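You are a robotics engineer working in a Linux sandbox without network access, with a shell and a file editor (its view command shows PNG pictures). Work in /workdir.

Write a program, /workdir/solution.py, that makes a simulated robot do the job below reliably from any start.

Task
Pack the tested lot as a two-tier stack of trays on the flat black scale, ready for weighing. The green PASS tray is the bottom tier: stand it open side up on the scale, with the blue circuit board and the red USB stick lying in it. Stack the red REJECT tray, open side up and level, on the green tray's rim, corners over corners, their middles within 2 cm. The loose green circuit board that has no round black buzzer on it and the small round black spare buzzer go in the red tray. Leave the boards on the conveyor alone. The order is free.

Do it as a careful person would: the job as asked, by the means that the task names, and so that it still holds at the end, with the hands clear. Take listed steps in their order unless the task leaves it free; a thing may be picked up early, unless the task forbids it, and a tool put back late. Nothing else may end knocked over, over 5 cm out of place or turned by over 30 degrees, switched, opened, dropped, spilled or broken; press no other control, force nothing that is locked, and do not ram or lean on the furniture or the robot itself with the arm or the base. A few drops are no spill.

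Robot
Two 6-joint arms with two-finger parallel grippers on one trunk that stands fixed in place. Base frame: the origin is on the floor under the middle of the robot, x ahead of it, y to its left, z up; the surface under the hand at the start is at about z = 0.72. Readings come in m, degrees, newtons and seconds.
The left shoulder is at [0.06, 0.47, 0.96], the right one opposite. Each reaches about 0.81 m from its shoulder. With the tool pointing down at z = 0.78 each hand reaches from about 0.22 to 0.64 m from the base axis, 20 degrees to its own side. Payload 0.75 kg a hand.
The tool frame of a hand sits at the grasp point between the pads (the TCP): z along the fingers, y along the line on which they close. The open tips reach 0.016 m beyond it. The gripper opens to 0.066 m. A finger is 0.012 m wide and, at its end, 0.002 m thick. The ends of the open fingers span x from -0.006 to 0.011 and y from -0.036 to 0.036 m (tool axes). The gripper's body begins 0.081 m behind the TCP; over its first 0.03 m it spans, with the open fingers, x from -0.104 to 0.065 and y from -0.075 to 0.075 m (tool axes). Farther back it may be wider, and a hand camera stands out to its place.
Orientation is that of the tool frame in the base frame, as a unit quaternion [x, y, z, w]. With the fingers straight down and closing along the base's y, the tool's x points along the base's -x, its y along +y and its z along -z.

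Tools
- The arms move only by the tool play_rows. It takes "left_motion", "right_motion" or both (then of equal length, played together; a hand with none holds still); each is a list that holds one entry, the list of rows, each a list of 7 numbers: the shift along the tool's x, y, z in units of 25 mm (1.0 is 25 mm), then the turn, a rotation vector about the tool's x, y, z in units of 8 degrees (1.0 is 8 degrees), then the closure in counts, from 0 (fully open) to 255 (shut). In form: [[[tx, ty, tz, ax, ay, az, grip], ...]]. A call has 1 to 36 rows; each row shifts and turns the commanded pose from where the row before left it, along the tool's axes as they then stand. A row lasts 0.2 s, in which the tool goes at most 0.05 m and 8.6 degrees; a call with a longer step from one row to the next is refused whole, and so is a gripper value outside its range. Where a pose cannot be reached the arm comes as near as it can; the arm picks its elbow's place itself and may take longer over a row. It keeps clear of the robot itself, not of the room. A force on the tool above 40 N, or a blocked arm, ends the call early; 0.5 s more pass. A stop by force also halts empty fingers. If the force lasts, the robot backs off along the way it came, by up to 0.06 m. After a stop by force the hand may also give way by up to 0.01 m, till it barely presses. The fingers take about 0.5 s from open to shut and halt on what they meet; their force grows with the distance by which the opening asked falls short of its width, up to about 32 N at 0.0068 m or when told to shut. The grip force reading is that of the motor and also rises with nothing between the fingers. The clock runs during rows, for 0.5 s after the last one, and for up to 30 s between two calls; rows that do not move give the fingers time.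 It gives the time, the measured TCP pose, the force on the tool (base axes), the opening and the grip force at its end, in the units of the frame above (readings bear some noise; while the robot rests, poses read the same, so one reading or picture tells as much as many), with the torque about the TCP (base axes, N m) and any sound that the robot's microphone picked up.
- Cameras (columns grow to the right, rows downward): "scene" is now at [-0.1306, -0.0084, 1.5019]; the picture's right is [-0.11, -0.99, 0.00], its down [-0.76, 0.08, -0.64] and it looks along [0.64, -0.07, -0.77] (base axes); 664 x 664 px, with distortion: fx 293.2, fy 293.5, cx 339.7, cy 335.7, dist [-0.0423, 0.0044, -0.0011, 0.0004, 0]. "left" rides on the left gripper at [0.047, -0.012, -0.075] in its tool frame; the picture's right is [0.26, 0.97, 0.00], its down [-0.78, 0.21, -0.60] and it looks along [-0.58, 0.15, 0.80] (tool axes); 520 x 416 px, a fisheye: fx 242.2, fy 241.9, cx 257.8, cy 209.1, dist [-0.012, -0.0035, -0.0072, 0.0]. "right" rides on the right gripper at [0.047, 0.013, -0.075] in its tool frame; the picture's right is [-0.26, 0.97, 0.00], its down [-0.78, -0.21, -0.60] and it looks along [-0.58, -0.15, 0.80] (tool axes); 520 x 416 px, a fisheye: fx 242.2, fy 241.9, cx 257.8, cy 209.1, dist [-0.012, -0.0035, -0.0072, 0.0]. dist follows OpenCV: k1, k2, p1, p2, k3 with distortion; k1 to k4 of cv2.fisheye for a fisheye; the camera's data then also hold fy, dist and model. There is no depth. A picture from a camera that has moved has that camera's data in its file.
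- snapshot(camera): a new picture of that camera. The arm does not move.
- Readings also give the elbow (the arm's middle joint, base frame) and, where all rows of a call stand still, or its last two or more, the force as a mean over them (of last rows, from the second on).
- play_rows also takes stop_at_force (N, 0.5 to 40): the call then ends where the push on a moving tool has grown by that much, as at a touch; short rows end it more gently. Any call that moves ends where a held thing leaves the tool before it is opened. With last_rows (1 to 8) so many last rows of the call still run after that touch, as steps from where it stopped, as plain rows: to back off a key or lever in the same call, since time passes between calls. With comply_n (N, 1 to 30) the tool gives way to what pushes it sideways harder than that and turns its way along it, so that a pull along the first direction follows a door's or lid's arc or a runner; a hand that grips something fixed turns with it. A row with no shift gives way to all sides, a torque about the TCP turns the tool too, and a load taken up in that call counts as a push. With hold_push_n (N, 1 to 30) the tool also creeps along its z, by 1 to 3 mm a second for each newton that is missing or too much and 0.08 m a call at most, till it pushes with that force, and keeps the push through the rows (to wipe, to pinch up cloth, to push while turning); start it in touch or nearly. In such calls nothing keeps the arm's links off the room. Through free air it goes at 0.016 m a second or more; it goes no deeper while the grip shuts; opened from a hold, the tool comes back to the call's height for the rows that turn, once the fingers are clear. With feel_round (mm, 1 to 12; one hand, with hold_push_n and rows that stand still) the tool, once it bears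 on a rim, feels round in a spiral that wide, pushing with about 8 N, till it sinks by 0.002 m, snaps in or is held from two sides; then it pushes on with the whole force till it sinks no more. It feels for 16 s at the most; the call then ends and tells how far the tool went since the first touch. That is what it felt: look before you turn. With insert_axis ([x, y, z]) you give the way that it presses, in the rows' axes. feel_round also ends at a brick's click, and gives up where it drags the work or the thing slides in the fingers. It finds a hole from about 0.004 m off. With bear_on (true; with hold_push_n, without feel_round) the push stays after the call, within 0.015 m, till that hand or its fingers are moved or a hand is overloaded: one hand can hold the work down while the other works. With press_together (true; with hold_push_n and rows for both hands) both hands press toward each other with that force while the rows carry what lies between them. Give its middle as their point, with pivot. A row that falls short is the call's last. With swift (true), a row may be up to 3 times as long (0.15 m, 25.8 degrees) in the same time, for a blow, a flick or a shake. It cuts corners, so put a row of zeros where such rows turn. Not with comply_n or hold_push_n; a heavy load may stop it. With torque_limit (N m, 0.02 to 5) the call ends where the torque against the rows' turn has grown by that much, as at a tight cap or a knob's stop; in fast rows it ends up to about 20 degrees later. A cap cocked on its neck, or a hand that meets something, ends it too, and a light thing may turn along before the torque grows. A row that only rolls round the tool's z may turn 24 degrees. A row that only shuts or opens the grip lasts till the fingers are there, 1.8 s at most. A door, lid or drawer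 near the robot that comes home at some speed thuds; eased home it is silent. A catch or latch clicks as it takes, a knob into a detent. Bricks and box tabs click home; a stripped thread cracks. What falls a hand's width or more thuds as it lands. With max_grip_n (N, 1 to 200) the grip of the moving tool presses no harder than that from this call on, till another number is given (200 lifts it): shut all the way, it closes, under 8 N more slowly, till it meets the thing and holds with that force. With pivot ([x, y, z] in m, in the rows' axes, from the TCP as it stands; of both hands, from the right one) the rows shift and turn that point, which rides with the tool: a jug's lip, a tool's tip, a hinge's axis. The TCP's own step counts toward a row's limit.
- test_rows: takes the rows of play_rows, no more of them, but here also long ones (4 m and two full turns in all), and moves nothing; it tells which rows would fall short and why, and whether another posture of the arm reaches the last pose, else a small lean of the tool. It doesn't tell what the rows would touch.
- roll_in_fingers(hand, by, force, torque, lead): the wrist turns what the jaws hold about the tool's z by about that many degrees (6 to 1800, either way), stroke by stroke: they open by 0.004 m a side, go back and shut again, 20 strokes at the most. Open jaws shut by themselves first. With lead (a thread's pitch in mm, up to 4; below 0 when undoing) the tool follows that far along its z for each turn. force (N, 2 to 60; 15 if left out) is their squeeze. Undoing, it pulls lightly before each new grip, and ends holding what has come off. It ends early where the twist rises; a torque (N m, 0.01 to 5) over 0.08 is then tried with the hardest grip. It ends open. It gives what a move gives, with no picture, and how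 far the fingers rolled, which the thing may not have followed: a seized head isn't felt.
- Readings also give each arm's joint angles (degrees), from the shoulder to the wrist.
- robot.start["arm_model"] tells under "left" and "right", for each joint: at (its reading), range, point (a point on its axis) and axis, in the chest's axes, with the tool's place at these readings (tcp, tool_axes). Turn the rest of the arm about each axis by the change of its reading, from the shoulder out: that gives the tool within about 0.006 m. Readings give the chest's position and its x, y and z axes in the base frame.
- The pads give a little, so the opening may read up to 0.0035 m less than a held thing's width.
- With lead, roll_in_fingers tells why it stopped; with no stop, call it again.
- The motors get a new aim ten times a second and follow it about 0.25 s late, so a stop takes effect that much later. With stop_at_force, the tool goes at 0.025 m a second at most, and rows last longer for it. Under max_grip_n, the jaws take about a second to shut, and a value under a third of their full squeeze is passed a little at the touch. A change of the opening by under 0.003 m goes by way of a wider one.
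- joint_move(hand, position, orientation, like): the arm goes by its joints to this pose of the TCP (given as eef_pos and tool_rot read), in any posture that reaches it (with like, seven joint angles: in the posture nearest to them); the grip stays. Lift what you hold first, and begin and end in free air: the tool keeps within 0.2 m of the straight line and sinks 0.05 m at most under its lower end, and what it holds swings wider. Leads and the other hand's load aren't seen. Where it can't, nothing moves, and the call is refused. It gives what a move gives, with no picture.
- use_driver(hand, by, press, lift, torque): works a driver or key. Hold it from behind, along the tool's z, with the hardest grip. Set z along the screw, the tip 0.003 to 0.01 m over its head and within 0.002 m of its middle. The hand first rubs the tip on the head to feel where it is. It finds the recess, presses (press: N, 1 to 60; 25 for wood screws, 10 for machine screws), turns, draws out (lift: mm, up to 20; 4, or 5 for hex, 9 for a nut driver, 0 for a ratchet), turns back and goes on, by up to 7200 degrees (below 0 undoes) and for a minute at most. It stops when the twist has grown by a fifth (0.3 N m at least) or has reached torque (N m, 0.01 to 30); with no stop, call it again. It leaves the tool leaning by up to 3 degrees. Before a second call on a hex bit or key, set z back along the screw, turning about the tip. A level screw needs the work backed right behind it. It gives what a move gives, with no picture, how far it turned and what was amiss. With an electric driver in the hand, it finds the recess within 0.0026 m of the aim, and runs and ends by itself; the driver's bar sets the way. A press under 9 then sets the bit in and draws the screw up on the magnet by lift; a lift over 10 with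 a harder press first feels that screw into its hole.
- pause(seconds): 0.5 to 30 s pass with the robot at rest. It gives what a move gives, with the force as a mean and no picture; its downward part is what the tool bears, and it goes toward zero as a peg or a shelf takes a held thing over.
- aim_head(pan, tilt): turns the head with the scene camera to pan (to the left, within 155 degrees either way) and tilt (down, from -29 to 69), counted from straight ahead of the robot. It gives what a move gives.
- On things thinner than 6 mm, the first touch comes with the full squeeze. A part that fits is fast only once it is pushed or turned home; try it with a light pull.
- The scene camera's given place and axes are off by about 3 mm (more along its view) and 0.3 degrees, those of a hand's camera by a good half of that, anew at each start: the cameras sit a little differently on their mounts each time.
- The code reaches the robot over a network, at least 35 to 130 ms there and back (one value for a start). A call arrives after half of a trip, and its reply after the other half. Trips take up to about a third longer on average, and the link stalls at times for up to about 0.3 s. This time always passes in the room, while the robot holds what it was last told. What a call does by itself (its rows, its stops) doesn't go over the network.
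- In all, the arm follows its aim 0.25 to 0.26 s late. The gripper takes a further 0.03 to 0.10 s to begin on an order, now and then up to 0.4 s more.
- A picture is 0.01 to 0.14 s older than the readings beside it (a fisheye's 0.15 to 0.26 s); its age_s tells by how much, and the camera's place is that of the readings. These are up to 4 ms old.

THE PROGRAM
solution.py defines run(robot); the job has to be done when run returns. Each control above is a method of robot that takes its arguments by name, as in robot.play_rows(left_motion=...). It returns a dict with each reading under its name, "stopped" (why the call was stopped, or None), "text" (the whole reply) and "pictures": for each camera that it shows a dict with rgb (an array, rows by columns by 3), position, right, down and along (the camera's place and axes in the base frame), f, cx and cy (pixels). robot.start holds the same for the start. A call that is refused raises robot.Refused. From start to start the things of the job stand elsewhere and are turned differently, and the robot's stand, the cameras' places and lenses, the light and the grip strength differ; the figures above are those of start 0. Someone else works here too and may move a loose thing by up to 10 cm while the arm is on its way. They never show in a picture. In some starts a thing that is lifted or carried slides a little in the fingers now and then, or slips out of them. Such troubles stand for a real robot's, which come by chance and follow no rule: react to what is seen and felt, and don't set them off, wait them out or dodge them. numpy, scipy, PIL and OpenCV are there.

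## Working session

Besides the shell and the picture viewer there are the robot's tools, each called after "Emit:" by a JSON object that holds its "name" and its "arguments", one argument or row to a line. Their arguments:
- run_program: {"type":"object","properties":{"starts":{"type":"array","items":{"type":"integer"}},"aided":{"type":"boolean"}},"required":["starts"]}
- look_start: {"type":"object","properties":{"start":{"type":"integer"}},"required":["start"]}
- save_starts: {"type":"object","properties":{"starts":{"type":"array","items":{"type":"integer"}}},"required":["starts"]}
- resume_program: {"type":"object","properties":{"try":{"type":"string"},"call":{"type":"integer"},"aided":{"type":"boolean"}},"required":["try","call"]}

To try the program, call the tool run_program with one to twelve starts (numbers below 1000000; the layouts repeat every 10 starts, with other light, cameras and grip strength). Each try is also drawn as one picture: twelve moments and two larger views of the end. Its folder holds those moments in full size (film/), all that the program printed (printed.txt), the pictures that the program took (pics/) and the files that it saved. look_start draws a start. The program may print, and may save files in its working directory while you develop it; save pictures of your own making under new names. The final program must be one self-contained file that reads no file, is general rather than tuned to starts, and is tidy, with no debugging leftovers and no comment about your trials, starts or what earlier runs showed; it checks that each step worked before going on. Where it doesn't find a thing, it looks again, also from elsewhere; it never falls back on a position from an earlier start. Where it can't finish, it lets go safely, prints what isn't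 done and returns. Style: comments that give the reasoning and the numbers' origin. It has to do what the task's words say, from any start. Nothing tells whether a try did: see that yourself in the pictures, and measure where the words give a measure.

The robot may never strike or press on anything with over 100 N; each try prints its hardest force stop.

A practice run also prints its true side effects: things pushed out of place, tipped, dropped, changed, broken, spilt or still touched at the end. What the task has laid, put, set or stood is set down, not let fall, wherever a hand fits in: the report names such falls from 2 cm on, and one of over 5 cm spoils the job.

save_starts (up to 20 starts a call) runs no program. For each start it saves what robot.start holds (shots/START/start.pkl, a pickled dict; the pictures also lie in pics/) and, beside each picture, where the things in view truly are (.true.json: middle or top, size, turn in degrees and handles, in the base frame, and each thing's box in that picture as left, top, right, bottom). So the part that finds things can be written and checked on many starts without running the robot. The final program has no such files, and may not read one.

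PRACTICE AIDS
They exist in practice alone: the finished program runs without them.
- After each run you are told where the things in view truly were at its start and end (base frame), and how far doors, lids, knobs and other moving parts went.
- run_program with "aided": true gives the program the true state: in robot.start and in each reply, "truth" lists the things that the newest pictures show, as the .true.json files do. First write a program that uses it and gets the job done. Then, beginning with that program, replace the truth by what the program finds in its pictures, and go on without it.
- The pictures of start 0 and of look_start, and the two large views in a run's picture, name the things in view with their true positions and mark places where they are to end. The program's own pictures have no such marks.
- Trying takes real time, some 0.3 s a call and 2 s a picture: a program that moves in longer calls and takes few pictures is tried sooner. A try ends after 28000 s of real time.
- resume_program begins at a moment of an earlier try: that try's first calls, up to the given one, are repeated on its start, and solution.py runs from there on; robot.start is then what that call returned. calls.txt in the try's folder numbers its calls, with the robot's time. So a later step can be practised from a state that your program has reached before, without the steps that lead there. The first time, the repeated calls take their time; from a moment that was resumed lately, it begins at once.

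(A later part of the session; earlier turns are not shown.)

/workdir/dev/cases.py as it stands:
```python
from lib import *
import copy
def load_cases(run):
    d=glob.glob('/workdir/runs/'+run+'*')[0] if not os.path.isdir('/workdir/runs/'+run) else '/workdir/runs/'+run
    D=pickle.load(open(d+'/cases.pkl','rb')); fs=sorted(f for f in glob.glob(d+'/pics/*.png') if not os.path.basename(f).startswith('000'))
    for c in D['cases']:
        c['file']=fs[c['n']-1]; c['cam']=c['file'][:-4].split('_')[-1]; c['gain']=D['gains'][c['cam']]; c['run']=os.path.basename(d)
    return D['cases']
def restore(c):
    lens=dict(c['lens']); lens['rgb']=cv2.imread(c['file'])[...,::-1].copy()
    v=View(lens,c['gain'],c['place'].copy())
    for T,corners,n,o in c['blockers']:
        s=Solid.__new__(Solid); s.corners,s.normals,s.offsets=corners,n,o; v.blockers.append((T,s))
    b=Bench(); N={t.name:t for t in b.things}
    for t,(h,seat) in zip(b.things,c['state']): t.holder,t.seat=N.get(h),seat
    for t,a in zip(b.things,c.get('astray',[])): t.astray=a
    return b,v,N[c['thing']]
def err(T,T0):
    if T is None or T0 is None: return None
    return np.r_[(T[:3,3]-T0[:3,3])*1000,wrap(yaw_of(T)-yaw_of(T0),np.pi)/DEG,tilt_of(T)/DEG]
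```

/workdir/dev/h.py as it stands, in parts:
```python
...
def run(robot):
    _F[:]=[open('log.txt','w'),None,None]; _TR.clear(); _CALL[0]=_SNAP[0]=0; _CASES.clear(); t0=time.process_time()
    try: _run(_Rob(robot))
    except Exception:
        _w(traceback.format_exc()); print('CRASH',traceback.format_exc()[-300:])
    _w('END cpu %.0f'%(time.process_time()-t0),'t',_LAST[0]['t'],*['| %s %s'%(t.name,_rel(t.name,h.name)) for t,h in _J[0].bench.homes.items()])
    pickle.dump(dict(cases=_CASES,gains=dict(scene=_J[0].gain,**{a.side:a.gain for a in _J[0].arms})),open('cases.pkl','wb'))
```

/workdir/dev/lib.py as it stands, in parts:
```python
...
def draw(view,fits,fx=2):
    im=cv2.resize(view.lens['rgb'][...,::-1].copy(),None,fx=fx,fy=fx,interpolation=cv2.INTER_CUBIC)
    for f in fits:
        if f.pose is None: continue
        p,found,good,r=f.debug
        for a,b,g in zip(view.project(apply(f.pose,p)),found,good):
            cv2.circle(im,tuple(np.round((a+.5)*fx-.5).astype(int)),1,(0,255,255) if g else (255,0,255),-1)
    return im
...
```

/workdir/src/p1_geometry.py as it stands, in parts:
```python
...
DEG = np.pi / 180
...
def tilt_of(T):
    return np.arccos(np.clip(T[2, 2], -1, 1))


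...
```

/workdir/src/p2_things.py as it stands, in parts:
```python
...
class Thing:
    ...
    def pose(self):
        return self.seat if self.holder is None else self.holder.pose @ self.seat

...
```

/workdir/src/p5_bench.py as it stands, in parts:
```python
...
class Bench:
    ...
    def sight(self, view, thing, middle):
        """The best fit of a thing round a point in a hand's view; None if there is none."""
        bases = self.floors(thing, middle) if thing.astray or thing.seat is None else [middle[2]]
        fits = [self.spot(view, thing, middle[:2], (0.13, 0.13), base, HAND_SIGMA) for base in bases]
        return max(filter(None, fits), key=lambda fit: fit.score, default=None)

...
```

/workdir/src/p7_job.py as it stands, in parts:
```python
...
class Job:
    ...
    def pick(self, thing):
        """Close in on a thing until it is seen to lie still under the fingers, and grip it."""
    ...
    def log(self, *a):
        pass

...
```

View /workdir/v/a.png

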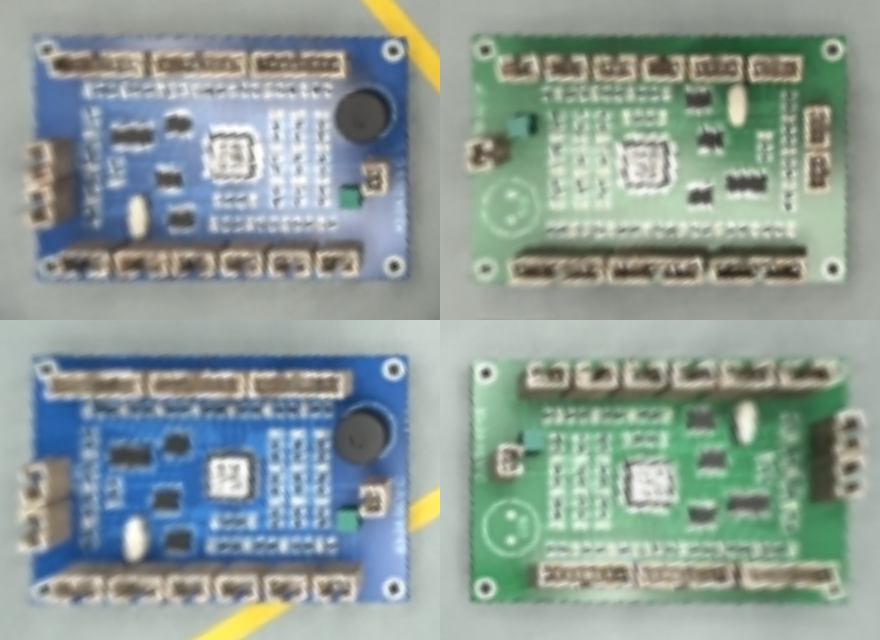

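Emit:
{"name": "run_program", "arguments": {
  "starts": [60,61,62,63,64,65],
  "aided": true
}}

```text
start 60: the program ran to its end; ended at 1289 s after 476 calls; force stops 0; side effects: circuit board was let fall 2 cm into its place; picture: runs/014_start60/film.png
truly, at the start (base frame, m): pass tray middle [0.38, 0.102, 0.737], turned -90.0 degrees; kitchen scale pan top [0.428, -0.098, 0.738], turned -90.0 degrees; circuit board middle [0.546, 0.141, 0.727], turned -89.0 degrees; pass tray top [0.38, 0.102, 0.723], turned -90.0 degrees; usb stick middle [0.474, -0.226, 0.724], turned 5.0 degrees; reject tray middle [0.378, -0.402, 0.737], turned -90.0 degrees; circuit board without a buzzer middle [0.337, 0.368, 0.726], turned -82.0 degrees; reject tray top [0.378, -0.402, 0.723], turned -90.0 degrees; spare buzzer middle [0.612, -0.239, 0.725], turned -11.0 degrees; kitchen scale tare button middle [0.324, -0.153, 0.739], slid to -0.0 (shut 0.0, open 0.002); kitchen scale middle [0.41, -0.098, 0.729], turned -90.0 degrees; black stop button middle [0.6, 0.33, 0.779], slid to -0.0 (shut 0.0, open 0.005); number five board carrier middle [0.63, -0.048, 0.733], turned 0.0 degrees; green start button middle [0.6, 0.39, 0.779], slid to -0.0 (shut 0.0, open 0.005); red emergency stop middle [0.695, 0.335, 0.799], slid to 0.0 (shut 0.0, open 0.008); left second amplifier lead middle [0.791, 0.133, 0.846]
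truly, at the end (base frame, m): pass tray middle [0.42, -0.093, 0.755], turned -88.0 degrees; kitchen scale pan top [0.428, -0.098, 0.738], turned -90.0 degrees; circuit board middle [0.424, -0.051, 0.765], turned 180.0 degrees; pass tray top [0.42, -0.093, 0.741], turned -88.0 degrees; usb stick middle [0.436, -0.134, 0.746], turned 0.0 degrees; reject tray middle [0.381, -0.401, 0.737], turned -90.0 degrees; circuit board without a buzzer middle [0.337, 0.368, 0.726], turned -82.0 degrees; reject tray top [0.381, -0.401, 0.723], turned -90.0 degrees; spare buzzer middle [0.406, -0.448, 0.729], turned 22.0 degrees; kitchen scale tare button middle [0.324, -0.153, 0.739], slid to -0.0 (shut 0.0, open 0.002); station selector middle [0.6, 0.455, 0.784], turned to 60.0 degrees (shut 0.0, open 120.0); speed dial middle [0.6, 0.525, 0.784], turned to 60.0 degrees (shut 0.0, open 120.0); green start button middle [0.6, 0.39, 0.779], slid to -0.0 (shut 0.0, open 0.005); kitchen scale middle [0.41, -0.098, 0.729], turned -90.0 degrees; black stop button middle [0.6, 0.33, 0.779], slid to -0.0 (shut 0.0, open 0.005); direction switch middle [0.6, 0.595, 0.784], turned to 90.0 degrees (shut 0.0, open 90.0)
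truly, parts that move: kitchen scale tare button slides from 0 (shut) to 2 (open) mm: -0 at the start, -0 to -0 on the way, -0 at the end; black stop button slides from 0 (shut) to 5 (open) mm: -0 at the start, -0 to -0 on the way, -0 at the end; green start button slides from 0 (shut) to 5 (open) mm: -0 at the start, -0 to -0 on the way, -0 at the end; red emergency stop slides from 0 (shut) to 8 (open) mm: 0 at the start, 0 to 0 on the way, 0 at the end; station selector turns from 0 (shut) to 120 (open) degrees: 60 at the start, 60 to 60 on the way, 60 at the end; speed dial turns from 0 (shut) to 120 (open) degrees: 60 at the start, 60 to 60 on the way, 60 at the end; direction switch turns from 0 (shut) to 90 (open) degrees: 90 at the start, 90 to 90 on the way, 90 at the end
Trying again, as INJECTED buzzer 131 mm before its place.
Trying again, as INJECTED green tray 60 mm before its place.
Trying again, as INJECTED USB stick 99 mm before its place.
Trying again, as INJECTED blue board 39 mm before its place.
Trying again, as the right arm cannot reach far enough.
Trying again, as the blue board does not lie in the green tray.
Trying again, as the fingers came down on top of the blue board.
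Trying again, as the fingers came down on top of the blue board.
Trying again, as the green tray is not where it was seen.
Not done: the blue board is not in its place on the green tray.
Not done: the red tray is not in its place on the green tray.
Not done: the green board is not in its place on the red tray.

start 61: the program ran to its end; ended at 1233 s after 446 calls; force stops 0; side effects: buzzer tipped; picture: runs/014_start61/film.png
truly, at the start (base frame, m): pass tray middle [0.354, 0.275, 0.737], turned -91.0 degrees; kitchen scale pan top [0.428, 0.056, 0.738], turned -90.0 degrees; circuit board middle [0.486, 0.192, 0.727], turned 86.0 degrees; pass tray top [0.354, 0.275, 0.723], turned -91.0 degrees; usb stick middle [0.46, -0.325, 0.724], turned -70.0 degrees; reject tray middle [0.35, -0.175, 0.737], turned -90.0 degrees; circuit board without a buzzer middle [0.341, 0.479, 0.726], turned 156.0 degrees; reject tray top [0.35, -0.175, 0.723], turned -90.0 degrees; spare buzzer middle [0.465, -0.251, 0.725], turned -47.0 degrees; black stop button middle [0.6, 0.33, 0.779], slid to -0.0 (shut 0.0, open 0.005); green start button middle [0.6, 0.39, 0.779], slid to -0.0 (shut 0.0, open 0.005); kitchen scale tare button middle [0.324, 0.001, 0.739], slid to -0.0 (shut 0.0, open 0.002); kitchen scale middle [0.41, 0.056, 0.729], turned -90.0 degrees; station selector middle [0.6, 0.455, 0.784], turned to 60.0 degrees (shut 0.0, open 120.0); red emergency stop middle [0.695, 0.335, 0.799], slid to 0.0 (shut 0.0, open 0.008); number five board carrier middle [0.63, 0.106, 0.733], turned 0.0 degrees
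truly, at the end (base frame, m): pass tray middle [0.419, 0.05, 0.755], turned -90.0 degrees; kitchen scale pan top [0.428, 0.056, 0.738], turned -90.0 degrees; circuit board middle [0.445, 0.119, 0.78], turned 35.0 degrees; pass tray top [0.419, 0.05, 0.741], turned -90.0 degrees; usb stick middle [0.397, 0.011, 0.746], turned -180.0 degrees; reject tray middle [0.351, -0.174, 0.737], turned -90.0 degrees; circuit board without a buzzer middle [0.341, 0.479, 0.726], turned 156.0 degrees; reject tray top [0.351, -0.174, 0.723], turned -90.0 degrees; spare buzzer middle [0.377, -0.226, 0.73], turned -59.0 degrees; station selector middle [0.6, 0.455, 0.784], turned to 60.0 degrees (shut 0.0, open 120.0); green start button middle [0.6, 0.39, 0.779], slid to -0.0 (shut 0.0, open 0.005); speed dial middle [0.6, 0.525, 0.784], turned to 60.0 degrees (shut 0.0, open 120.0); black stop button middle [0.6, 0.33, 0.779], slid to -0.0 (shut 0.0, open 0.005); direction switch middle [0.6, 0.595, 0.784], turned to 90.0 degrees (shut 0.0, open 90.0)
truly, parts that move: black stop button slides from 0 (shut) to 5 (open) mm: -0 at the start, -0 to -0 on the way, -0 at the end; green start button slides from 0 (shut) to 5 (open) mm: -0 at the start, -0 to -0 on the way, -0 at the end; kitchen scale tare button slides from 0 (shut) to 2 (open) mm: -0 at the start, -0 to -0 on the way, -0 at the end; station selector turns from 0 (shut) to 120 (open) degrees: 60 at the start, 60 to 60 on the way, 60 at the end; red emergency stop slides from 0 (shut) to 8 (open) mm: 0 at the start, 0 to 0 on the way, 0 at the end; speed dial turns from 0 (shut) to 120 (open) degrees: 60 at the start, 60 to 60 on the way, 60 at the end; direction switch turns from 0 (shut) to 90 (open) degrees: 90 at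 the start, 90 to 90 on the way, 90 at the end; main switch turns from 0 (shut) to 90 (open) degrees: 90 at the start, 90 to 90 on the way, 90 at the end
Trying again, as INJECTED buzzer 144 mm before its place.
Trying again, as something is in the way of the green tray.
Trying again, as INJECTED USB stick 143 mm before its place.
Trying again, as INJECTED blue board 58 mm before its place.
Trying again, as the fingers came down on top of the blue board.
Trying again, as the fingers came down on top of the blue board.
Trying again, as the fingers came down on top of the blue board.
Trying again, as the fingers came down on top of the blue board.
Trying again, as no arm can take the blue board to the green tray.
Not done: the blue board is not in its place on the green tray.
Not done: the red tray is not in its place on the green tray.
Not done: the green board is not in its place on the red tray.

start 62: the program ran to its end; ended at 1370 s after 594 calls; force stops 0; side effects: board tipped; buzzer tipped; board was dropped, not set down; board was dropped, not set down; circuit board was let fall 6 cm into its place; picture: runs/014_start62/film.png
truly, at the start (base frame, m): pass tray middle [0.294, 0.134, 0.737], turned -89.0 degrees; kitchen scale pan top [0.378, -0.082, 0.738], turned -90.0 degrees; circuit board middle [0.457, 0.101, 0.727], turned 148.0 degrees; pass tray top [0.294, 0.134, 0.723], turned -89.0 degrees; usb stick middle [0.575, -0.283, 0.724], turned -105.0 degrees; reject tray middle [0.365, -0.406, 0.737], turned -90.0 degrees; circuit board without a buzzer middle [0.407, 0.346, 0.726], turned -90.0 degrees; reject tray top [0.365, -0.406, 0.723], turned -90.0 degrees; spare buzzer middle [0.565, -0.17, 0.725], turned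 -38.0 degrees; kitchen scale tare button middle [0.274, -0.137, 0.739], slid to -0.0 (shut 0.0, open 0.002); kitchen scale middle [0.36, -0.082, 0.729], turned -90.0 degrees; black stop button middle [0.55, 0.28, 0.779], slid to -0.0 (shut 0.0, open 0.005); number five board carrier middle [0.58, -0.032, 0.733], turned 0.0 degrees; green start button middle [0.55, 0.34, 0.779], slid to -0.0 (shut 0.0, open 0.005); right switch lead middle [0.724, -0.283, 0.853]; red emergency stop middle [0.645, 0.285, 0.799], slid to 0.0 (shut 0.0, open 0.008)
truly, at the end (base frame, m): pass tray middle [0.369, -0.085, 0.755], turned 89.0 degrees; kitchen scale pan top [0.378, -0.082, 0.738], turned -90.0 degrees; circuit board middle [0.388, -0.057, 0.749], turned 176.0 degrees; pass tray top [0.369, -0.085, 0.741], turned 89.0 degrees; reject tray middle [0.37, -0.085, 0.79], turned 90.0 degrees; circuit board without a buzzer middle [0.334, 0.058, 0.726], turned 173.0 degrees; reject tray top [0.37, -0.085, 0.776], turned 90.0 degrees; spare buzzer middle [0.32, -0.014, 0.783], turned 0.0 degrees; station selector middle [0.55, 0.405, 0.784], turned to 60.0 degrees (shut 0.0, open 120.0); speed dial middle [0.55, 0.475, 0.784], turned to 60.0 degrees (shut 0.0, open 120.0); kitchen scale tare button middle [0.274, -0.137, 0.739], slid to -0.0 (shut 0.0, open 0.002); green start button middle [0.55, 0.34, 0.779], slid to -0.0 (shut 0.0, open 0.005); direction switch middle [0.55, 0.545, 0.784], turned to 90.0 degrees (shut 0.0, open 90.0); black stop button middle [0.55, 0.28, 0.779], slid to -0.0 (shut 0.0, open 0.005); kitchen scale middle [0.36, -0.082, 0.729], turned -90.0 degrees; red emergency stop middle [0.645, 0.285, 0.799], slid to 0.0 (shut 0.0, open 0.008)
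truly, parts that move: kitchen scale tare button slides from 0 (shut) to 2 (open) mm: -0 at the start, -0 to -0 on the way, -0 at the end; black stop button slides from 0 (shut) to 5 (open) mm: -0 at the start, -0 to -0 on the way, -0 at the end; green start button slides from 0 (shut) to 5 (open) mm: -0 at the start, -0 to -0 on the way, -0 at the end; red emergency stop slides from 0 (shut) to 8 (open) mm: 0 at the start, 0 to 0 on the way, 0 at the end; speed dial turns from 0 (shut) to 120 (open) degrees: 60 at the start, 60 to 60 on the way, 60 at the end; station selector turns from 0 (shut) to 120 (open) degrees: 60 at the start, 60 to 60 on the way, 60 at the end; direction switch turns from 0 (shut) to 90 (open) degrees: 90 at the start, 90 to 90 on the way, 90 at the end; main switch turns from 0 (shut) to 90 (open) degrees: 90 at the start, 90 to 90 on the way, 90 at the end
Trying again, as INJECTED buzzer 86 mm before its place.
Trying again, as something is in the way of the green tray.
Trying again, as stopped in row 15 (left hand): the held thing left the tool; the commanded pose is now the measured one.
Trying again, as INJECTED USB stick 161 mm before its place.
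Trying again, as the fingers missed the blue board.
Trying again, as the fingers missed the blue board.
Trying again, as the fingers missed the blue board.
Trying again, as INJECTED blue board 19 mm before its place.
Trying again, as stopped in row 13 (right hand): the held thing left the tool; the commanded pose is now the measured one.
Trying again, as the buzzer does not lie in the red tray.
Trying again, as the left arm did not get where it was sent.
Trying again, as INJECTED green board 116 mm before its place.
Trying again, as the fingers missed the green board.
Trying again, as the fingers missed the green board.
Trying again, as the fingers missed the green board.
Not done: the green board is not in its place on the red tray.

start 63: the program ran to its end; ended at 1633 s after 677 calls; force stops 1, the hardest at 40 N; side effects: board tipped; buzzer tipped; board was dropped, not set down; picture: runs/014_start63/film.png
truly, at the start (base frame, m): pass tray middle [0.294, 0.219, 0.737], turned 76.0 degrees; kitchen scale pan top [0.378, 0.023, 0.738], turned -90.0 degrees; circuit board middle [0.45, 0.228, 0.727], turned 155.0 degrees; pass tray top [0.294, 0.219, 0.723], turned 76.0 degrees; usb stick middle [0.375, -0.301, 0.724], turned 65.0 degrees; reject tray middle [0.3, -0.158, 0.737], turned -90.0 degrees; circuit board without a buzzer middle [0.392, 0.421, 0.726], turned -134.0 degrees; reject tray top [0.3, -0.158, 0.723], turned -90.0 degrees; kitchen scale tare button middle [0.274, -0.032, 0.739], slid to -0.0 (shut 0.0, open 0.002); black stop button middle [0.55, 0.28, 0.779], slid to -0.0 (shut 0.0, open 0.005); green start button middle [0.55, 0.34, 0.779], slid to -0.0 (shut 0.0, open 0.005); kitchen scale middle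 [0.36, 0.023, 0.729], turned -90.0 degrees; station selector middle [0.55, 0.405, 0.784], turned to 60.0 degrees (shut 0.0, open 120.0); red emergency stop middle [0.645, 0.285, 0.799], slid to 0.0 (shut 0.0, open 0.008); speed dial middle [0.55, 0.475, 0.784], turned to 60.0 degrees (shut 0.0, open 120.0); number five board carrier middle [0.58, 0.073, 0.733], turned 0.0 degrees
truly, at the end (base frame, m): pass tray middle [0.371, 0.022, 0.755], turned -90.0 degrees; kitchen scale pan top [0.378, 0.023, 0.738], turned -90.0 degrees; pass tray top [0.371, 0.022, 0.741], turned -90.0 degrees; usb stick middle [0.354, -0.018, 0.746], turned 178.0 degrees; reject tray middle [0.372, 0.023, 0.79], turned -90.0 degrees; circuit board without a buzzer middle [0.35, 0.216, 0.726], turned -121.0 degrees; reject tray top [0.372, 0.023, 0.776], turned -90.0 degrees; spare buzzer middle [0.391, -0.048, 0.783], turned 180.0 degrees; speed dial middle [0.55, 0.475, 0.784], turned to 60.0 degrees (shut 0.0, open 120.0); station selector middle [0.55, 0.405, 0.784], turned to 60.0 degrees (shut 0.0, open 120.0); direction switch middle [0.55, 0.545, 0.784], turned to 90.0 degrees (shut 0.0, open 90.0); green start button middle [0.55, 0.34, 0.779], slid to -0.0 (shut 0.0, open 0.005); black stop button middle [0.55, 0.28, 0.779], slid to -0.0 (shut 0.0, open 0.005); kitchen scale tare button middle [0.274, -0.032, 0.739], slid to -0.0 (shut 0.0, open 0.002); red emergency stop middle [0.645, 0.285, 0.799], slid to 0.0 (shut 0.0, open 0.008); blue spot switch middle [0.645, 0.615, 0.784], turned to 90.0 degrees (shut 0.0, open 90.0)
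truly, parts that move: kitchen scale tare button slides from 0 (shut) to 2 (open) mm: -0 at the start, -0 to -0 on the way, -0 at the end; black stop button slides from 0 (shut) to 5 (open) mm: -0 at the start, -0 to -0 on the way, -0 at the end; green start button slides from 0 (shut) to 5 (open) mm: -0 at the start, -0 to -0 on the way, -0 at the end; station selector turns from 0 (shut) to 120 (open) degrees: 60 at the start, 60 to 60 on the way, 60 at the end; red emergency stop slides from 0 (shut) to 8 (open) mm: 0 at the start, 0 to 0 on the way, 0 at the end; speed dial turns from 0 (shut) to 120 (open) degrees: 60 at the start, 60 to 60 on the way, 60 at the end; direction switch turns from 0 (shut) to 90 (open) degrees: 90 at the start, 90 to 90 on the way, 90 at the end; main switch turns from 0 (shut) to 90 (open) degrees: 90 at the start, 90 to 90 on the way, 90 at the end
Trying again, as INJECTED buzzer 152 mm before its place.
Trying again, as INJECTED green tray 97 mm before its place.
Trying again, as the green tray does not lie still.
Trying again, as the green tray does not lie still.
Trying again, as INJECTED USB stick 87 mm before its place.
Trying again, as INJECTED blue board 132 mm before its place.
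Trying again, as the buzzer does not lie in the red tray.
Trying again, as INJECTED red tray 99 mm before its place.
Trying again, as INJECTED green board 81 mm before its place.
Trying again, as the fingers missed the green board.
Trying again, as the buzzer is not where it was seen.
Trying again, as the buzzer is not where it was seen.
Trying again, as the fingers missed the green board.
Trying again, as the fingers missed the green board.
Trying again, as the buzzer is not where it was seen.
Trying again, as stopped in row 5 (left hand): the force on the tool passed its limit at 40 N (the readings are from after the stop); the commanded pose is now the measured one.
Trying again, as the fingers missed the green board.
Trying again, as the fingers missed the green board.
Not done: the buzzer is not in its place on the red tray.
Not done: the green board is not in its place on the red tray.

start 64: the program ran to its end; ended at 1064 s after 448 calls; force stops 0; side effects: usb stick was let fall 3 cm into its place; picture: runs/014_start64/film.png
truly, at the start (base frame, m): pass tray middle [0.38, 0.154, 0.737], turned -90.0 degrees; kitchen scale pan top [0.428, -0.046, 0.738], turned -90.0 degrees; circuit board middle [0.495, 0.171, 0.727], turned 0.0 degrees; pass tray top [0.38, 0.154, 0.723], turned -90.0 degrees; usb stick middle [0.571, -0.342, 0.724], turned 155.0 degrees; reject tray middle [0.36, -0.314, 0.737], turned -90.0 degrees; circuit board without a buzzer middle [0.414, 0.321, 0.726], turned 144.0 degrees; reject tray top [0.36, -0.314, 0.723], turned -90.0 degrees; spare buzzer middle [0.55, -0.109, 0.725], turned -87.0 degrees; kitchen scale tare button middle [0.324, -0.101, 0.739], slid to -0.0 (shut 0.0, open 0.002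); kitchen scale middle [0.41, -0.046, 0.729], turned -90.0 degrees; black stop button middle [0.6, 0.33, 0.779], slid to -0.0 (shut 0.0, open 0.005); green start button middle [0.6, 0.39, 0.779], slid to -0.0 (shut 0.0, open 0.005); red emergency stop middle [0.695, 0.335, 0.799], slid to 0.0 (shut 0.0, open 0.008); station selector middle [0.6, 0.455, 0.784], turned to 60.0 degrees (shut 0.0, open 120.0); left switch lead middle [0.774, 0.267, 0.853]
truly, at the end (base frame, m): pass tray middle [0.438, -0.021, 0.755], turned -90.0 degrees; kitchen scale pan top [0.428, -0.046, 0.738], turned -90.0 degrees; circuit board middle [0.438, 0.001, 0.749], turned -1.0 degrees; pass tray top [0.438, -0.021, 0.741], turned -90.0 degrees; reject tray middle [0.41, -0.052, 0.79], turned -90.0 degrees; circuit board without a buzzer middle [0.412, -0.033, 0.783], turned 180.0 degrees; reject tray top [0.41, -0.052, 0.776], turned -90.0 degrees; kitchen scale tare button middle [0.324, -0.101, 0.739], slid to -0.0 (shut 0.0, open 0.002); station selector middle [0.6, 0.455, 0.784], turned to 60.0 degrees (shut 0.0, open 120.0); green start button middle [0.6, 0.39, 0.779], slid to -0.0 (shut 0.0, open 0.005); speed dial middle [0.6, 0.525, 0.784], turned to 60.0 degrees (shut 0.0, open 120.0); black stop button middle [0.6, 0.33, 0.779], slid to -0.0 (shut 0.0, open 0.005); direction switch middle [0.6, 0.595, 0.784], turned to 90.0 degrees (shut 0.0, open 90.0); kitchen scale middle [0.41, -0.046, 0.729], turned -90.0 degrees; main switch middle [0.6, 0.665, 0.784], turned to 90.0 degrees (shut 0.0, open 90.0)
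truly, parts that move: kitchen scale tare button slides from 0 (shut) to 2 (open) mm: -0 at the start, -0 to -0 on the way, -0 at the end; black stop button slides from 0 (shut) to 5 (open) mm: -0 at the start, -0 to -0 on the way, -0 at the end; green start button slides from 0 (shut) to 5 (open) mm: -0 at the start, -0 to -0 on the way, -0 at the end; red emergency stop slides from 0 (shut) to 8 (open) mm: 0 at the start, 0 to 0 on the way, 0 at the end; station selector turns from 0 (shut) to 120 (open) degrees: 60 at the start, 60 to 60 on the way, 60 at the end; speed dial turns from 0 (shut) to 120 (open) degrees: 60 at the start, 60 to 60 on the way, 60 at the end; direction switch turns from 0 (shut) to 90 (open) degrees: 90 at the start, 90 to 90 on the way, 90 at the end; main switch turns from 0 (shut) to 90 (open) degrees: 90 at the start, 90 to 90 on the way, 90 at the end
Trying again, as INJECTED buzzer 19 mm before its place.
Trying again, as INJECTED green tray 101 mm before its place.
Trying again, as INJECTED USB stick 3 mm before its place.
Trying again, as INJECTED blue board 152 mm before its place.
Trying again, as the buzzer does not lie in the red tray.
Trying again, as INJECTED green board 163 mm before its place.
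Trying again, as the buzzer is nowhere to be seen.
Trying again, as the buzzer is nowhere to be seen.
Trying again, as the buzzer is nowhere to be seen.
Trying again, as the buzzer is nowhere to be seen.
Not done: the buzzer is not in its place on the red tray.

start 65: the program ran to its end; ended at 730 s after 326 calls; force stops 0; side effects: none; picture: runs/014_start65/film.png
truly, at the start (base frame, m): pass tray middle [0.304, 0.098, 0.737], turned -175.0 degrees; kitchen scale pan top [0.378, -0.09, 0.738], turned -90.0 degrees; circuit board middle [0.526, 0.157, 0.727], turned 91.0 degrees; pass tray top [0.304, 0.098, 0.723], turned -175.0 degrees; usb stick middle [0.496, -0.336, 0.724], turned -40.0 degrees; reject tray middle [0.331, -0.336, 0.737], turned -90.0 degrees; circuit board without a buzzer middle [0.305, 0.235, 0.726], turned -52.0 degrees; reject tray top [0.331, -0.336, 0.723], turned -90.0 degrees; spare buzzer middle [0.45, -0.24, 0.725], turned 177.0 degrees; kitchen scale middle [0.36, -0.09, 0.729], turned -90.0 degrees; kitchen scale tare button middle [0.274, -0.145, 0.739], slid to -0.0 (shut 0.0, open 0.002); right switch lead middle [0.724, -0.233, 0.853]; right cylinder cable middle [0.732, -0.191, 0.851]; number five board carrier middle [0.58, -0.04, 0.733], turned 0.0 degrees; right fibre loop middle [0.74, -0.29, 0.829]; right near clamp jaw middle [0.789, -0.215, 0.87], slid to 0.0003 (shut 0.0, open 0.06)
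truly, at the end (base frame, m): pass tray middle [0.375, -0.084, 0.755], turned 89.0 degrees; kitchen scale pan top [0.378, -0.09, 0.738], turned -90.0 degrees; pass tray top [0.375, -0.084, 0.741], turned 89.0 degrees; reject tray middle [0.374, -0.083, 0.79], turned -90.0 degrees; circuit board without a buzzer middle [0.378, -0.064, 0.788], turned -1.0 degrees; reject tray top [0.374, -0.083, 0.776], turned -90.0 degrees; station selector middle [0.55, 0.455, 0.784], turned to 60.0 degrees (shut 0.0, open 120.0); kitchen scale tare button middle [0.274, -0.145, 0.739], slid to -0.0 (shut 0.0, open 0.002); green start button middle [0.55, 0.39, 0.779], slid to -0.0 (shut 0.0, open 0.005); speed dial middle [0.55, 0.525, 0.784], turned to 60.0 degrees (shut 0.0, open 120.0); black stop button middle [0.55, 0.33, 0.779], slid to -0.0 (shut 0.0, open 0.005); direction switch middle [0.55, 0.595, 0.784], turned to 90.0 degrees (shut 0.0, open 90.0); kitchen scale middle [0.36, -0.09, 0.729], turned -90.0 degrees; red emergency stop middle [0.645, 0.335, 0.799], slid to 0.0 (shut 0.0, open 0.008)
truly, parts that move: kitchen scale tare button slides from 0 (shut) to 2 (open) mm: -0 at the start, -0 to -0 on the way, -0 at the end; right near clamp jaw slides from 0 (shut) to 60 (open) mm: 0.3 at the start, 0.3 to 0.3 on the way, 0.3 at the end; station selector turns from 0 (shut) to 120 (open) degrees: 60 at the start, 60 to 60 on the way, 60 at the end; green start button slides from 0 (shut) to 5 (open) mm: -0 at the start, -0 to -0 on the way, -0 at the end; speed dial turns from 0 (shut) to 120 (open) degrees: 60 at the start, 60 to 60 on the way, 60 at the end; black stop button slides from 0 (shut) to 5 (open) mm: -0 at the start, -0 to -0 on the way, -0 at the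 end; direction switch turns from 0 (shut) to 90 (open) degrees: 90 at the start, 90 to 90 on the way, 90 at the end; main switch turns from 0 (shut) to 90 (open) degrees: 90 at the start, 90 to 90 on the way, 90 at the end
Trying again, as INJECTED buzzer 56 mm before its place.
Trying again, as INJECTED USB stick 130 mm before its place.
Trying again, as INJECTED blue board 95 mm before its place.
Trying again, as INJECTED red tray 11 mm before its place.
Trying again, as INJECTED green board 124 mm before its place.
```

```bash
cd /workdir && cat > dev/l.sh <<'EOF'
#!/bin/sh
# l.sh run from to [width]: log lines of calls from..to
awk -F'[][]' -v a=$2 -v b=$3 '$2>=a && $2<=b' /workdir/runs/$1/log.txt | sed 's/  */ /g; s/tilt 0//g; s/\. / /g; s/\.\]/]/g; s/\[ /[/g; s/deficits.*//; s/ the commanded.*//' | cut -c1-${4:-160}
EOF
chmod +x dev/l.sh; grep -n -E "PLAN red|STACKED" runs/014_start64/log.txt | cut -c1-150; a=$(grep "PLAN red" runs/014_start64/log.txt | head -1 | sed 's/\[\([0-9]*\)\].*/\1/'); dev/l.sh 014_start64 $a $((a+75)) | head -48
```

```text
71:[207] PLAN red tray right cost 0.4 lean -7 [-78.5  -2.9  29.6] spot [0. 0.]
115:[286] STACKED [-4.4  7.1 35.   0.5  0. ] true [ 31. -28.  35.   0.] tilt 0
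[207] survey scale[1 -3 0 0] green tray*[9 -4 0 0] red tray[3 -4 0 -2] green board[1 -3 0 -1]
[207] PLAN red tray right cost 0.4 lean -7 [-78.5 -2.9 29.6] spot [0 0]
[210] see right red tray True 0.37 1.00 [0.5 0.6] err [2.6 -4 0 -1.6 0 ] shift [-0.4 -1.8 3.9] [4.5 0.8 -6.7]
[210] see right buzzer True 0.16 0.96 [2.8 2.7] err [1.7 -6.8 -3 -87.3 0 ]
[215] refit red tray 1.00 51 [-1.2 1.7 1.2 0.8 -0.2 1.2] err [1.4 -2.3 1.2 -0.3 0.8]
[219] picked red tray gap 2.2
[221] see left green tray True 0.66 1.00 [0.5 0.9] err [9.2 -4 -0 -0.2 0 ] shift [7.8 -2.3 -2.8] [0.4 -1 -2.8]
[221] see left blue board True 0.72 0.99 [1.5 2.1] err [8.8 -4.1 2.9 -0.4 0 ]
[221] see left USB stick True 0.93 1.00 [2.7 2.8] err [16.1 -7.9 -1.2 0.4 0 ]
[226] refit red tray 0.66 44 [-5.2 -0.6 -0.5 -0.4 -0.2 2.9] err [3 -4.8 21.3 0.6 0.3]
[226] stack off [-4.2 0.2 21.3 -0 -0.3 2.8] true [0 -1 0 1 0] 0
[228] refit red tray 0.65 44 [-0.3 -0.2 -0.5 -0.5 0 0.2] err [2.3 -4.3 19.7 -0.3 0.2]
[228] stack off [-1.9 1.7 19.7 -0.2 0.1 0.9] true [3 0 0 0 0] 0
[230] refit red tray 0.64 44 [-1.2 -0.5 0.7 -0.9 0.1 0.3] err [1.5 -4.8 21 -0.1 0.7]
[230] stack off [0.3 3.3 21 -0.2 -0.7 0.1] true [3 1 0 0 0] 0
[236] touch right over 16.4 hand-goal [3.6 4.7 16.3 1.2 -1.4 -0.2] 
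[237] refit red tray 0.62 42 [0.7 -0.2 1.8 -0.1 0 -0.4] err [2.5 -4.9 19.6 0.2 1.8]
[237] stack off [5.3 5.1 19.6 1.2 -1.4 -0.6] true [4 1 0 -1 0] 1
[243] touch right over 15.7 hand-goal [5 1.9 15.9 1.1 -1.4 -0.4] 
[244] refit red tray 0.65 45 [1 1.3 2.7 1.6 0 -0.1] err [2.9 -3.8 20 0.3 3 ]
[244] stack off [5.7 2.2 20 2.7 -1.4 -0.5] true [3 -5 0 -1 0] 3
[250] touch right over 15.9 hand-goal [4.4 4.6 16 0.7 -1.6 -0.2] 
[251] TRUE MOVE usb stick [1 4 0] 
[251] refit red tray 0.63 43 [-0.6 -0.4 -0.1 0.4 -0 0.4] err [3.9 -4.1 16.9 0 1.9]
[251] stack off [1.7 1.9 16.9 1.1 -1.6 0.2] true [-3 -8 0 0 0] 1
[257] touch right over 14.7 hand-goal [5.2 6 14.8 1.1 -1.4 0 ] 
[258] TRUE MOVE pass tray [5 4 0] 
[258] TRUE MOVE circuit board [5 4 0] 
[258] TRUE MOVE usb stick [5 4 0] 
[258] refit red tray 0.63 43 [-0.4 0.1 -0 0.1 -0 0.4] err [3.7 -4.1 16.1 0.2 1.9]
[258] stack off [1.5 3 16.1 1.2 -1.4 0.4] true [-8 -11 0 0 0] 1
[264] touch right over 13.2 hand-goal [3.4 3.1 14 1.1 -1.2 0.2] 
[265] refit red tray 0.66 45 [1.7 0.7 0.3 0.7 0.1 -0.8] err [4.9 -3.8 16.8 0.2 2.1]
[265] stack off [0.7 -0.8 15.8 1.8 -1.2 -0.6] true [-11 -16 -1 -1 0] 2
[272] touch right over 10.2 hand-goal [3.7 5.6 12.7 0.9 -1.6 0.2] 
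[273] TRUE MOVE pass tray [4 9 0] 
[273] TRUE MOVE circuit board [3 9 0] 
[273] TRUE MOVE usb stick [4 9 0] 
[273] refit red tray 1.00 70 [5.3 0.2 -12.5 0.4 0.3 -0.3] err [9.7 -3.5 2.3 -0.3 1.9]
[273] stack off [4.5 1.5 1.3 1.3 -1.3 -0.1] true [-16 -23 -1 0 0] 2
[280] touch right over 0.0 hand-goal [0.1 0.2 0.2 -0 0.3 0.4] 
[281] refit red tray 1.00 69 [-0.1 0.6 -0.7 0.1 0 0.1] err [9.1 -3.6 -0.6 0.2 0.3]
[281] stack off [-7.1 -4.6 -0.6 0 0.3 0.5] true [-28 -31 0 0 0] 0
```

```bash
cd /workdir && for s in 60 61; do a=$(grep "INJECTED blue" runs/014_start$s/log.txt | head -1 | sed 's/\[\([0-9]*\)\].*/\1/'); echo == $s; dev/l.sh 014_start$s $a $((a+95)) 150 | grep -v -E "survey|see (left|right) USB" | head -24; done
cd dev; cat > pick.py <<'EOF'
# pick.py run:call[:thing] ... -> tiles of the views of those cases with the fit drawn
from cases import *
ims=[]
for a in sys.argv[1:]:
    run,call,*name=a.split(':'); C=[c for c in load_cases(run) if c['call']>=int(call) and c['cam']!='scene' and (not name or c['thing'].startswith(name[0]))]
    c=C[0]; b,v,t=restore(c); f=b.sight(v,t,t.pose[:3,3])
    im=draw(v,[f] if f else [],1); cv2.putText(im,'%s %d %s'%(run[-2:],c['call'],f and '%.2f %.2f tilt %.0f'%(f.score,f.share,tilt_of(f.pose)/DEG)),(5,14),0,.5,(0,255,255)); ims.append(im)
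while len(ims)%2: ims.append(ims[0]*0)
cv2.imwrite('/workdir/v/a.png',np.vstack([np.hstack(ims[i:i+2]) for i in range(0,len(ims),2)]))
EOF
```

```text
== 60
[216] TROUBLE INJECTED blue board 39 mm before its place
[225] see right green tray True 0.25 0.86 [0.6 0.8] err [1.3 -6.8 -0 -2.1 0 ] shift [4.2 -3.1 2 ] [-2.4 -2.9 1.8]
[225] see right blue board True ASTRAY 0.30 0.65 [2.6 2.8] err [6.7 -16.9 -32.2 -1.8 0 ]
[225] TROUBLE the blue board does not lie in the green tray
[227] SOUGHT blue board None [6.7 -16.9 -32.2 -1.8 0 ] true tilt 1 z [0.771, 0.787]
[227] PLAN blue board right cost 6.4 lean 7 [5.6 -24.2 21.8] spot [23 0]
[229] see right green tray True 0.24 0.87 [0.6 0.7] err [1.3 -6.8 -0 -2.1 0 ] shift [4.4 -6.8 -0.3] [-2.8 -2.8 0.6]
[232] see right blue board True ASTRAY 0.56 1.00 [8.7 3 ] err [4.2 -9.1 -34 -2.4 20.8]
[234] refit blue board 0.79 38 [-3.8 1.8 -1.8 0.1 0.3 0.4] err [0.4 -7.3 -36.9 -1.9 20.6]
[235] TROUBLE the right arm cannot reach far enough
[243] see right green tray True 0.40 0.87 [0.6 0.8] err [1 -6.7 -0 -1.8 0 ] shift [3.8 -3.2 1.6] [-2.4 -2.9 1.9]
[243] see right blue board True ASTRAY 0.30 0.64 [4.1 8.2] err [6.9 -19.2 -34.5 -1.7 19.7]
[243] TROUBLE the blue board does not lie in the green tray
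[245] SOUGHT blue board None [6.9 -19.2 -34.5 -1.7 19.7] true tilt 1 z [0.772, 0.787]
[245] PLAN blue board right cost 14.9 lean 7 [-5.6 24.2 21.8] spot [23 0]
[248] see right green tray True 0.26 0.87 [0.6 0.8] err [1 -6.7 -0 -1.8 0 ] shift [3.6 -3.8 2 ] [-2.4 -2.9 1.9]
[252] see right blue board True ASTRAY 0.39 0.84 [5.7 3.9] err [10.9 -39.3 -55.2 -2.1 21.9]
[252] PLAN blue board right cost 25.4 lean -0 [1 24.2 21 ] spot [23 0]
[256] see right blue board True ASTRAY 0.32 0.77 [1.6 3.6] err [13 -29.6 -44.5 -2.2 24.7]
[256] PLAN blue board left cost 48.4 lean 42 [-20 -24.3 22.2] spot [23 0]
[260] see left green tray True 0.44 0.87 [0.5 0.6] err [1 -6.7 -0 -1.8 0 ] shift [-0.7 -8.5 4 ] [-2.9 1.1 0.9]
[263] see left blue board True ASTRAY 0.52 0.89 [0.5 1.6] err [10.7 -40.4 -26.7 -5.1 12.5]
[265] refit blue board 0.81 51 [-3.9 0.7 -1.5 0.8 -0.2 1.9] err [6.8 -39.7 -28.2 -3.2 13.2]
[271] touch left over 14.7 hand-goal [0.1 -4.1 15.1 -1.2 -0.2 -0 ] 
== 61
[227] TROUBLE INJECTED blue board 58 mm before its place
[237] see left green tray True 0.28 0.76 [0.7 0.9] err [-2.5 0.1 -0.2 -0.1 0 ] shift [1.7 5.4 0.4] [2.1 0.8 -3.6]
[237] see left blue board True ASTRAY 0.27 0.72 [1.4 1.7] err [8.5 -4.7 -27 -6.7 35.1]
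[237] TROUBLE the blue board does not lie in the green tray
[238] SOUGHT blue board None [8.5 -4.7 -27 -6.7 35.1] true  z [0.773, 0.786]
[238] PLAN blue board left cost 9.2 lean -14 [14.2 -24.2 22 ] spot [23 0]
[240] see left green tray True 0.25 0.76 [0.7 0.9] err [-2.5 0.3 0.5 0 0 ] shift [1.7 5.4 0.4] [2.1 0.8 -3.6]
[243] see left blue board True ASTRAY 0.22 0.78 [2.3 3.3] err [16.7 10.4 -36.2 0.1 0 ]
[243] PLAN blue board left cost 11.1 lean 21 [-14.8 24.2 22.8] spot [23 0]
[247] see left blue board True ASTRAY 0.45 0.91 [1.9 1.4] err [6.7 -1.8 -21.4 0.1 0 ]
[247] PLAN blue board left cost 5.9 lean -7 [7.6 -24.2 21.6] spot [23 0]
[251] see left blue board True ASTRAY 0.37 0.83 [3.3 4.4] err [-0.8 4.5 -30.7 -0.1 0 ]
[253] refit blue board 0.81 51 [0.1 0.5 0.8 0.2 -0.3 0.1] err [-0.7 5.1 -29.9 0 0.4]
[259] touch left over 27.5 hand-goal [7.6 -7.6 29 -2.1 -2 -0 ] 
[259] TROUBLE the fingers came down on top of the blue board
[262] TRUE MOVE pass tray [9 -6 0] 
[262] TRUE MOVE circuit board [9 -5 0] 
[262] TRUE MOVE usb stick [9 -6 0] 
[267] see left green tray True 0.38 0.76 [0.7 0.9] err [-3 0.6 0.1 0.3 0 ] shift [1.7 5.4 0.4] [2.1 0.8 -3.6]
[267] see left blue board True ASTRAY 0.32 0.80 [7 6.1] err [5.6 -7.7 -4.1 -8.3 37 ]
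[267] TROUBLE the blue board does not lie in the green tray
[268] SOUGHT blue board None [5.6 -7.7 -4.1 -8.3 37 ] true  z [0.773, 0.786]
[268] PLAN blue board left cost 11.4 lean -14 [14.2 -24.2 22 ] spot [23 0]
[270] see left green tray True 0.27 0.77 [0.7 0.9] err [-2.8 0.8 0.1 0.3 0 ] shift [1.7 5.4 0.4] [2.1 0.8 -3.6]
```

```bash
cd /workdir/dev && python3 pick.py 014_start60:225:blue 014_start60:232:blue 014_start61:237:blue 014_start61:247:blue
```

```text
(no output)
```

View /workdir/v/a.png

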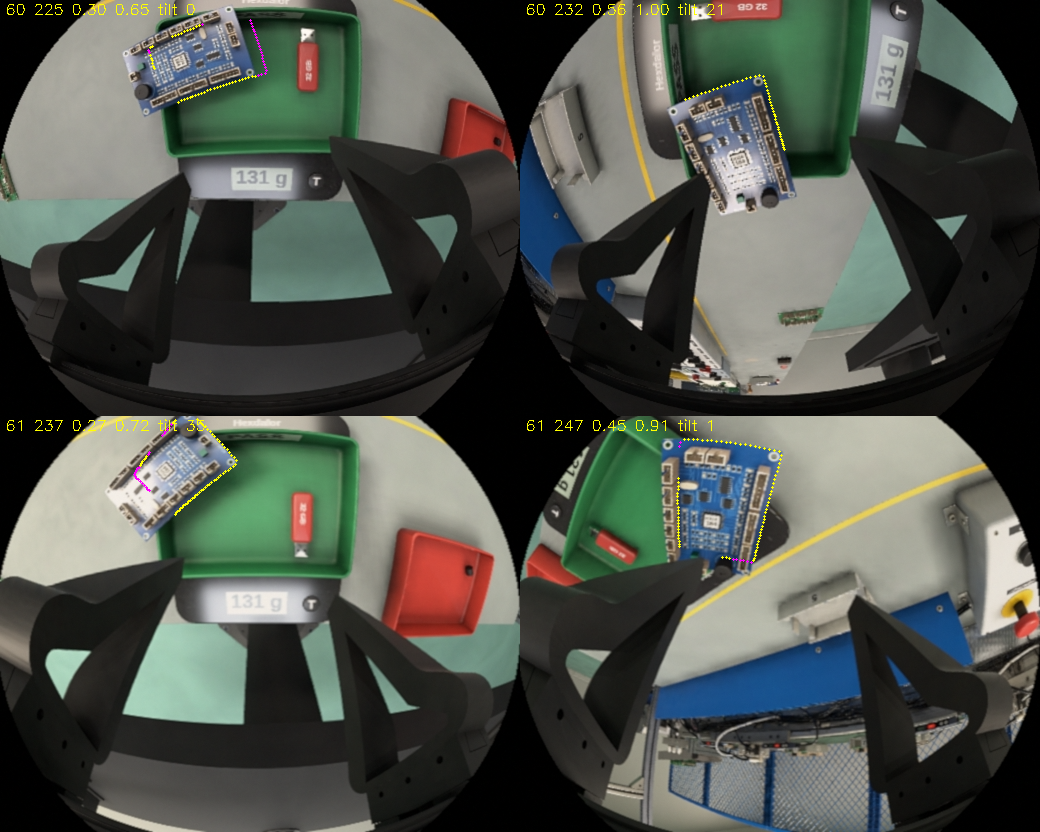

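```bash
cd /workdir && for s in 62 63 64; do grep -B3 "buzzer does not lie" runs/014_start$s/log.txt | sed 's/  */ /g' | cut -c1-130 | head -4; done; grep -E "INJECTED green board|missed the green" runs/014_start63/log.txt | head -2; cd dev; f() { grep "$2" ../runs/014_start$1/log.txt | head -1 | sed 's/\[\([0-9]*\)\].*/\1/'; }; python3 pick.py 014_start62:$(f 62 "buzzer does not lie"):buzzer 014_start63:$(f 63 "buzzer does not lie"):buzzer 014_start64:$(f 64 "buzzer does not lie"):buzzer 014_start63:$(( $(f 63 "missed the green") - 12 )):"green board"
```

```text
[459] PLAN green board left cost 10.8 lean 14 [-12.2 -24.2 22.4] spot [9.1 0. ]
[462] see left red tray True 0.88 1.00 [0.6 0.7] err [ 9. -0.9 0. -0.7 0. ] shift [12.7 6.4 0.1] [ 2.1 -0.4 -2.6]
[462] see left buzzer False None None err [ 32. -17.8 1. 29.3 0. ]
[462] TROUBLE the buzzer does not lie in the red tray
[349] PLAN red tray right cost 0.1 lean -0 [-78.5 -1. 29. ] spot [0. 0.]
[352] see right red tray True 0.34 1.00 [0.6 0.7] err [ 1. 1.8 0. -0.5 0. ] shift [ 0.9 5.5 -0.3] [-0.9 -2.4 -1.1]
[352] see right buzzer False None None err [-14.5 -3.5 -1. -84.5 0. ]
[352] TROUBLE the buzzer does not lie in the red tray
[288] PLAN green board left cost 3.7 lean 21 [-14.8 -24.2 22.8] spot [0. 0.]
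[290] see left red tray True 0.56 1.00 [0.5 0.6] err [ 9.1 -3.4 -0. 0.3 0. ] shift [ 8.9 -3.8 0.2] [ 1.1 -0.9 -2.6]
[290] see left buzzer False None None err [ 11.4 -5.7 -1. -85.4 0. ]
[290] TROUBLE the buzzer does not lie in the red tray
[433] TROUBLE INJECTED green board 81 mm before its place
[459] TROUBLE the fingers missed the green board
```

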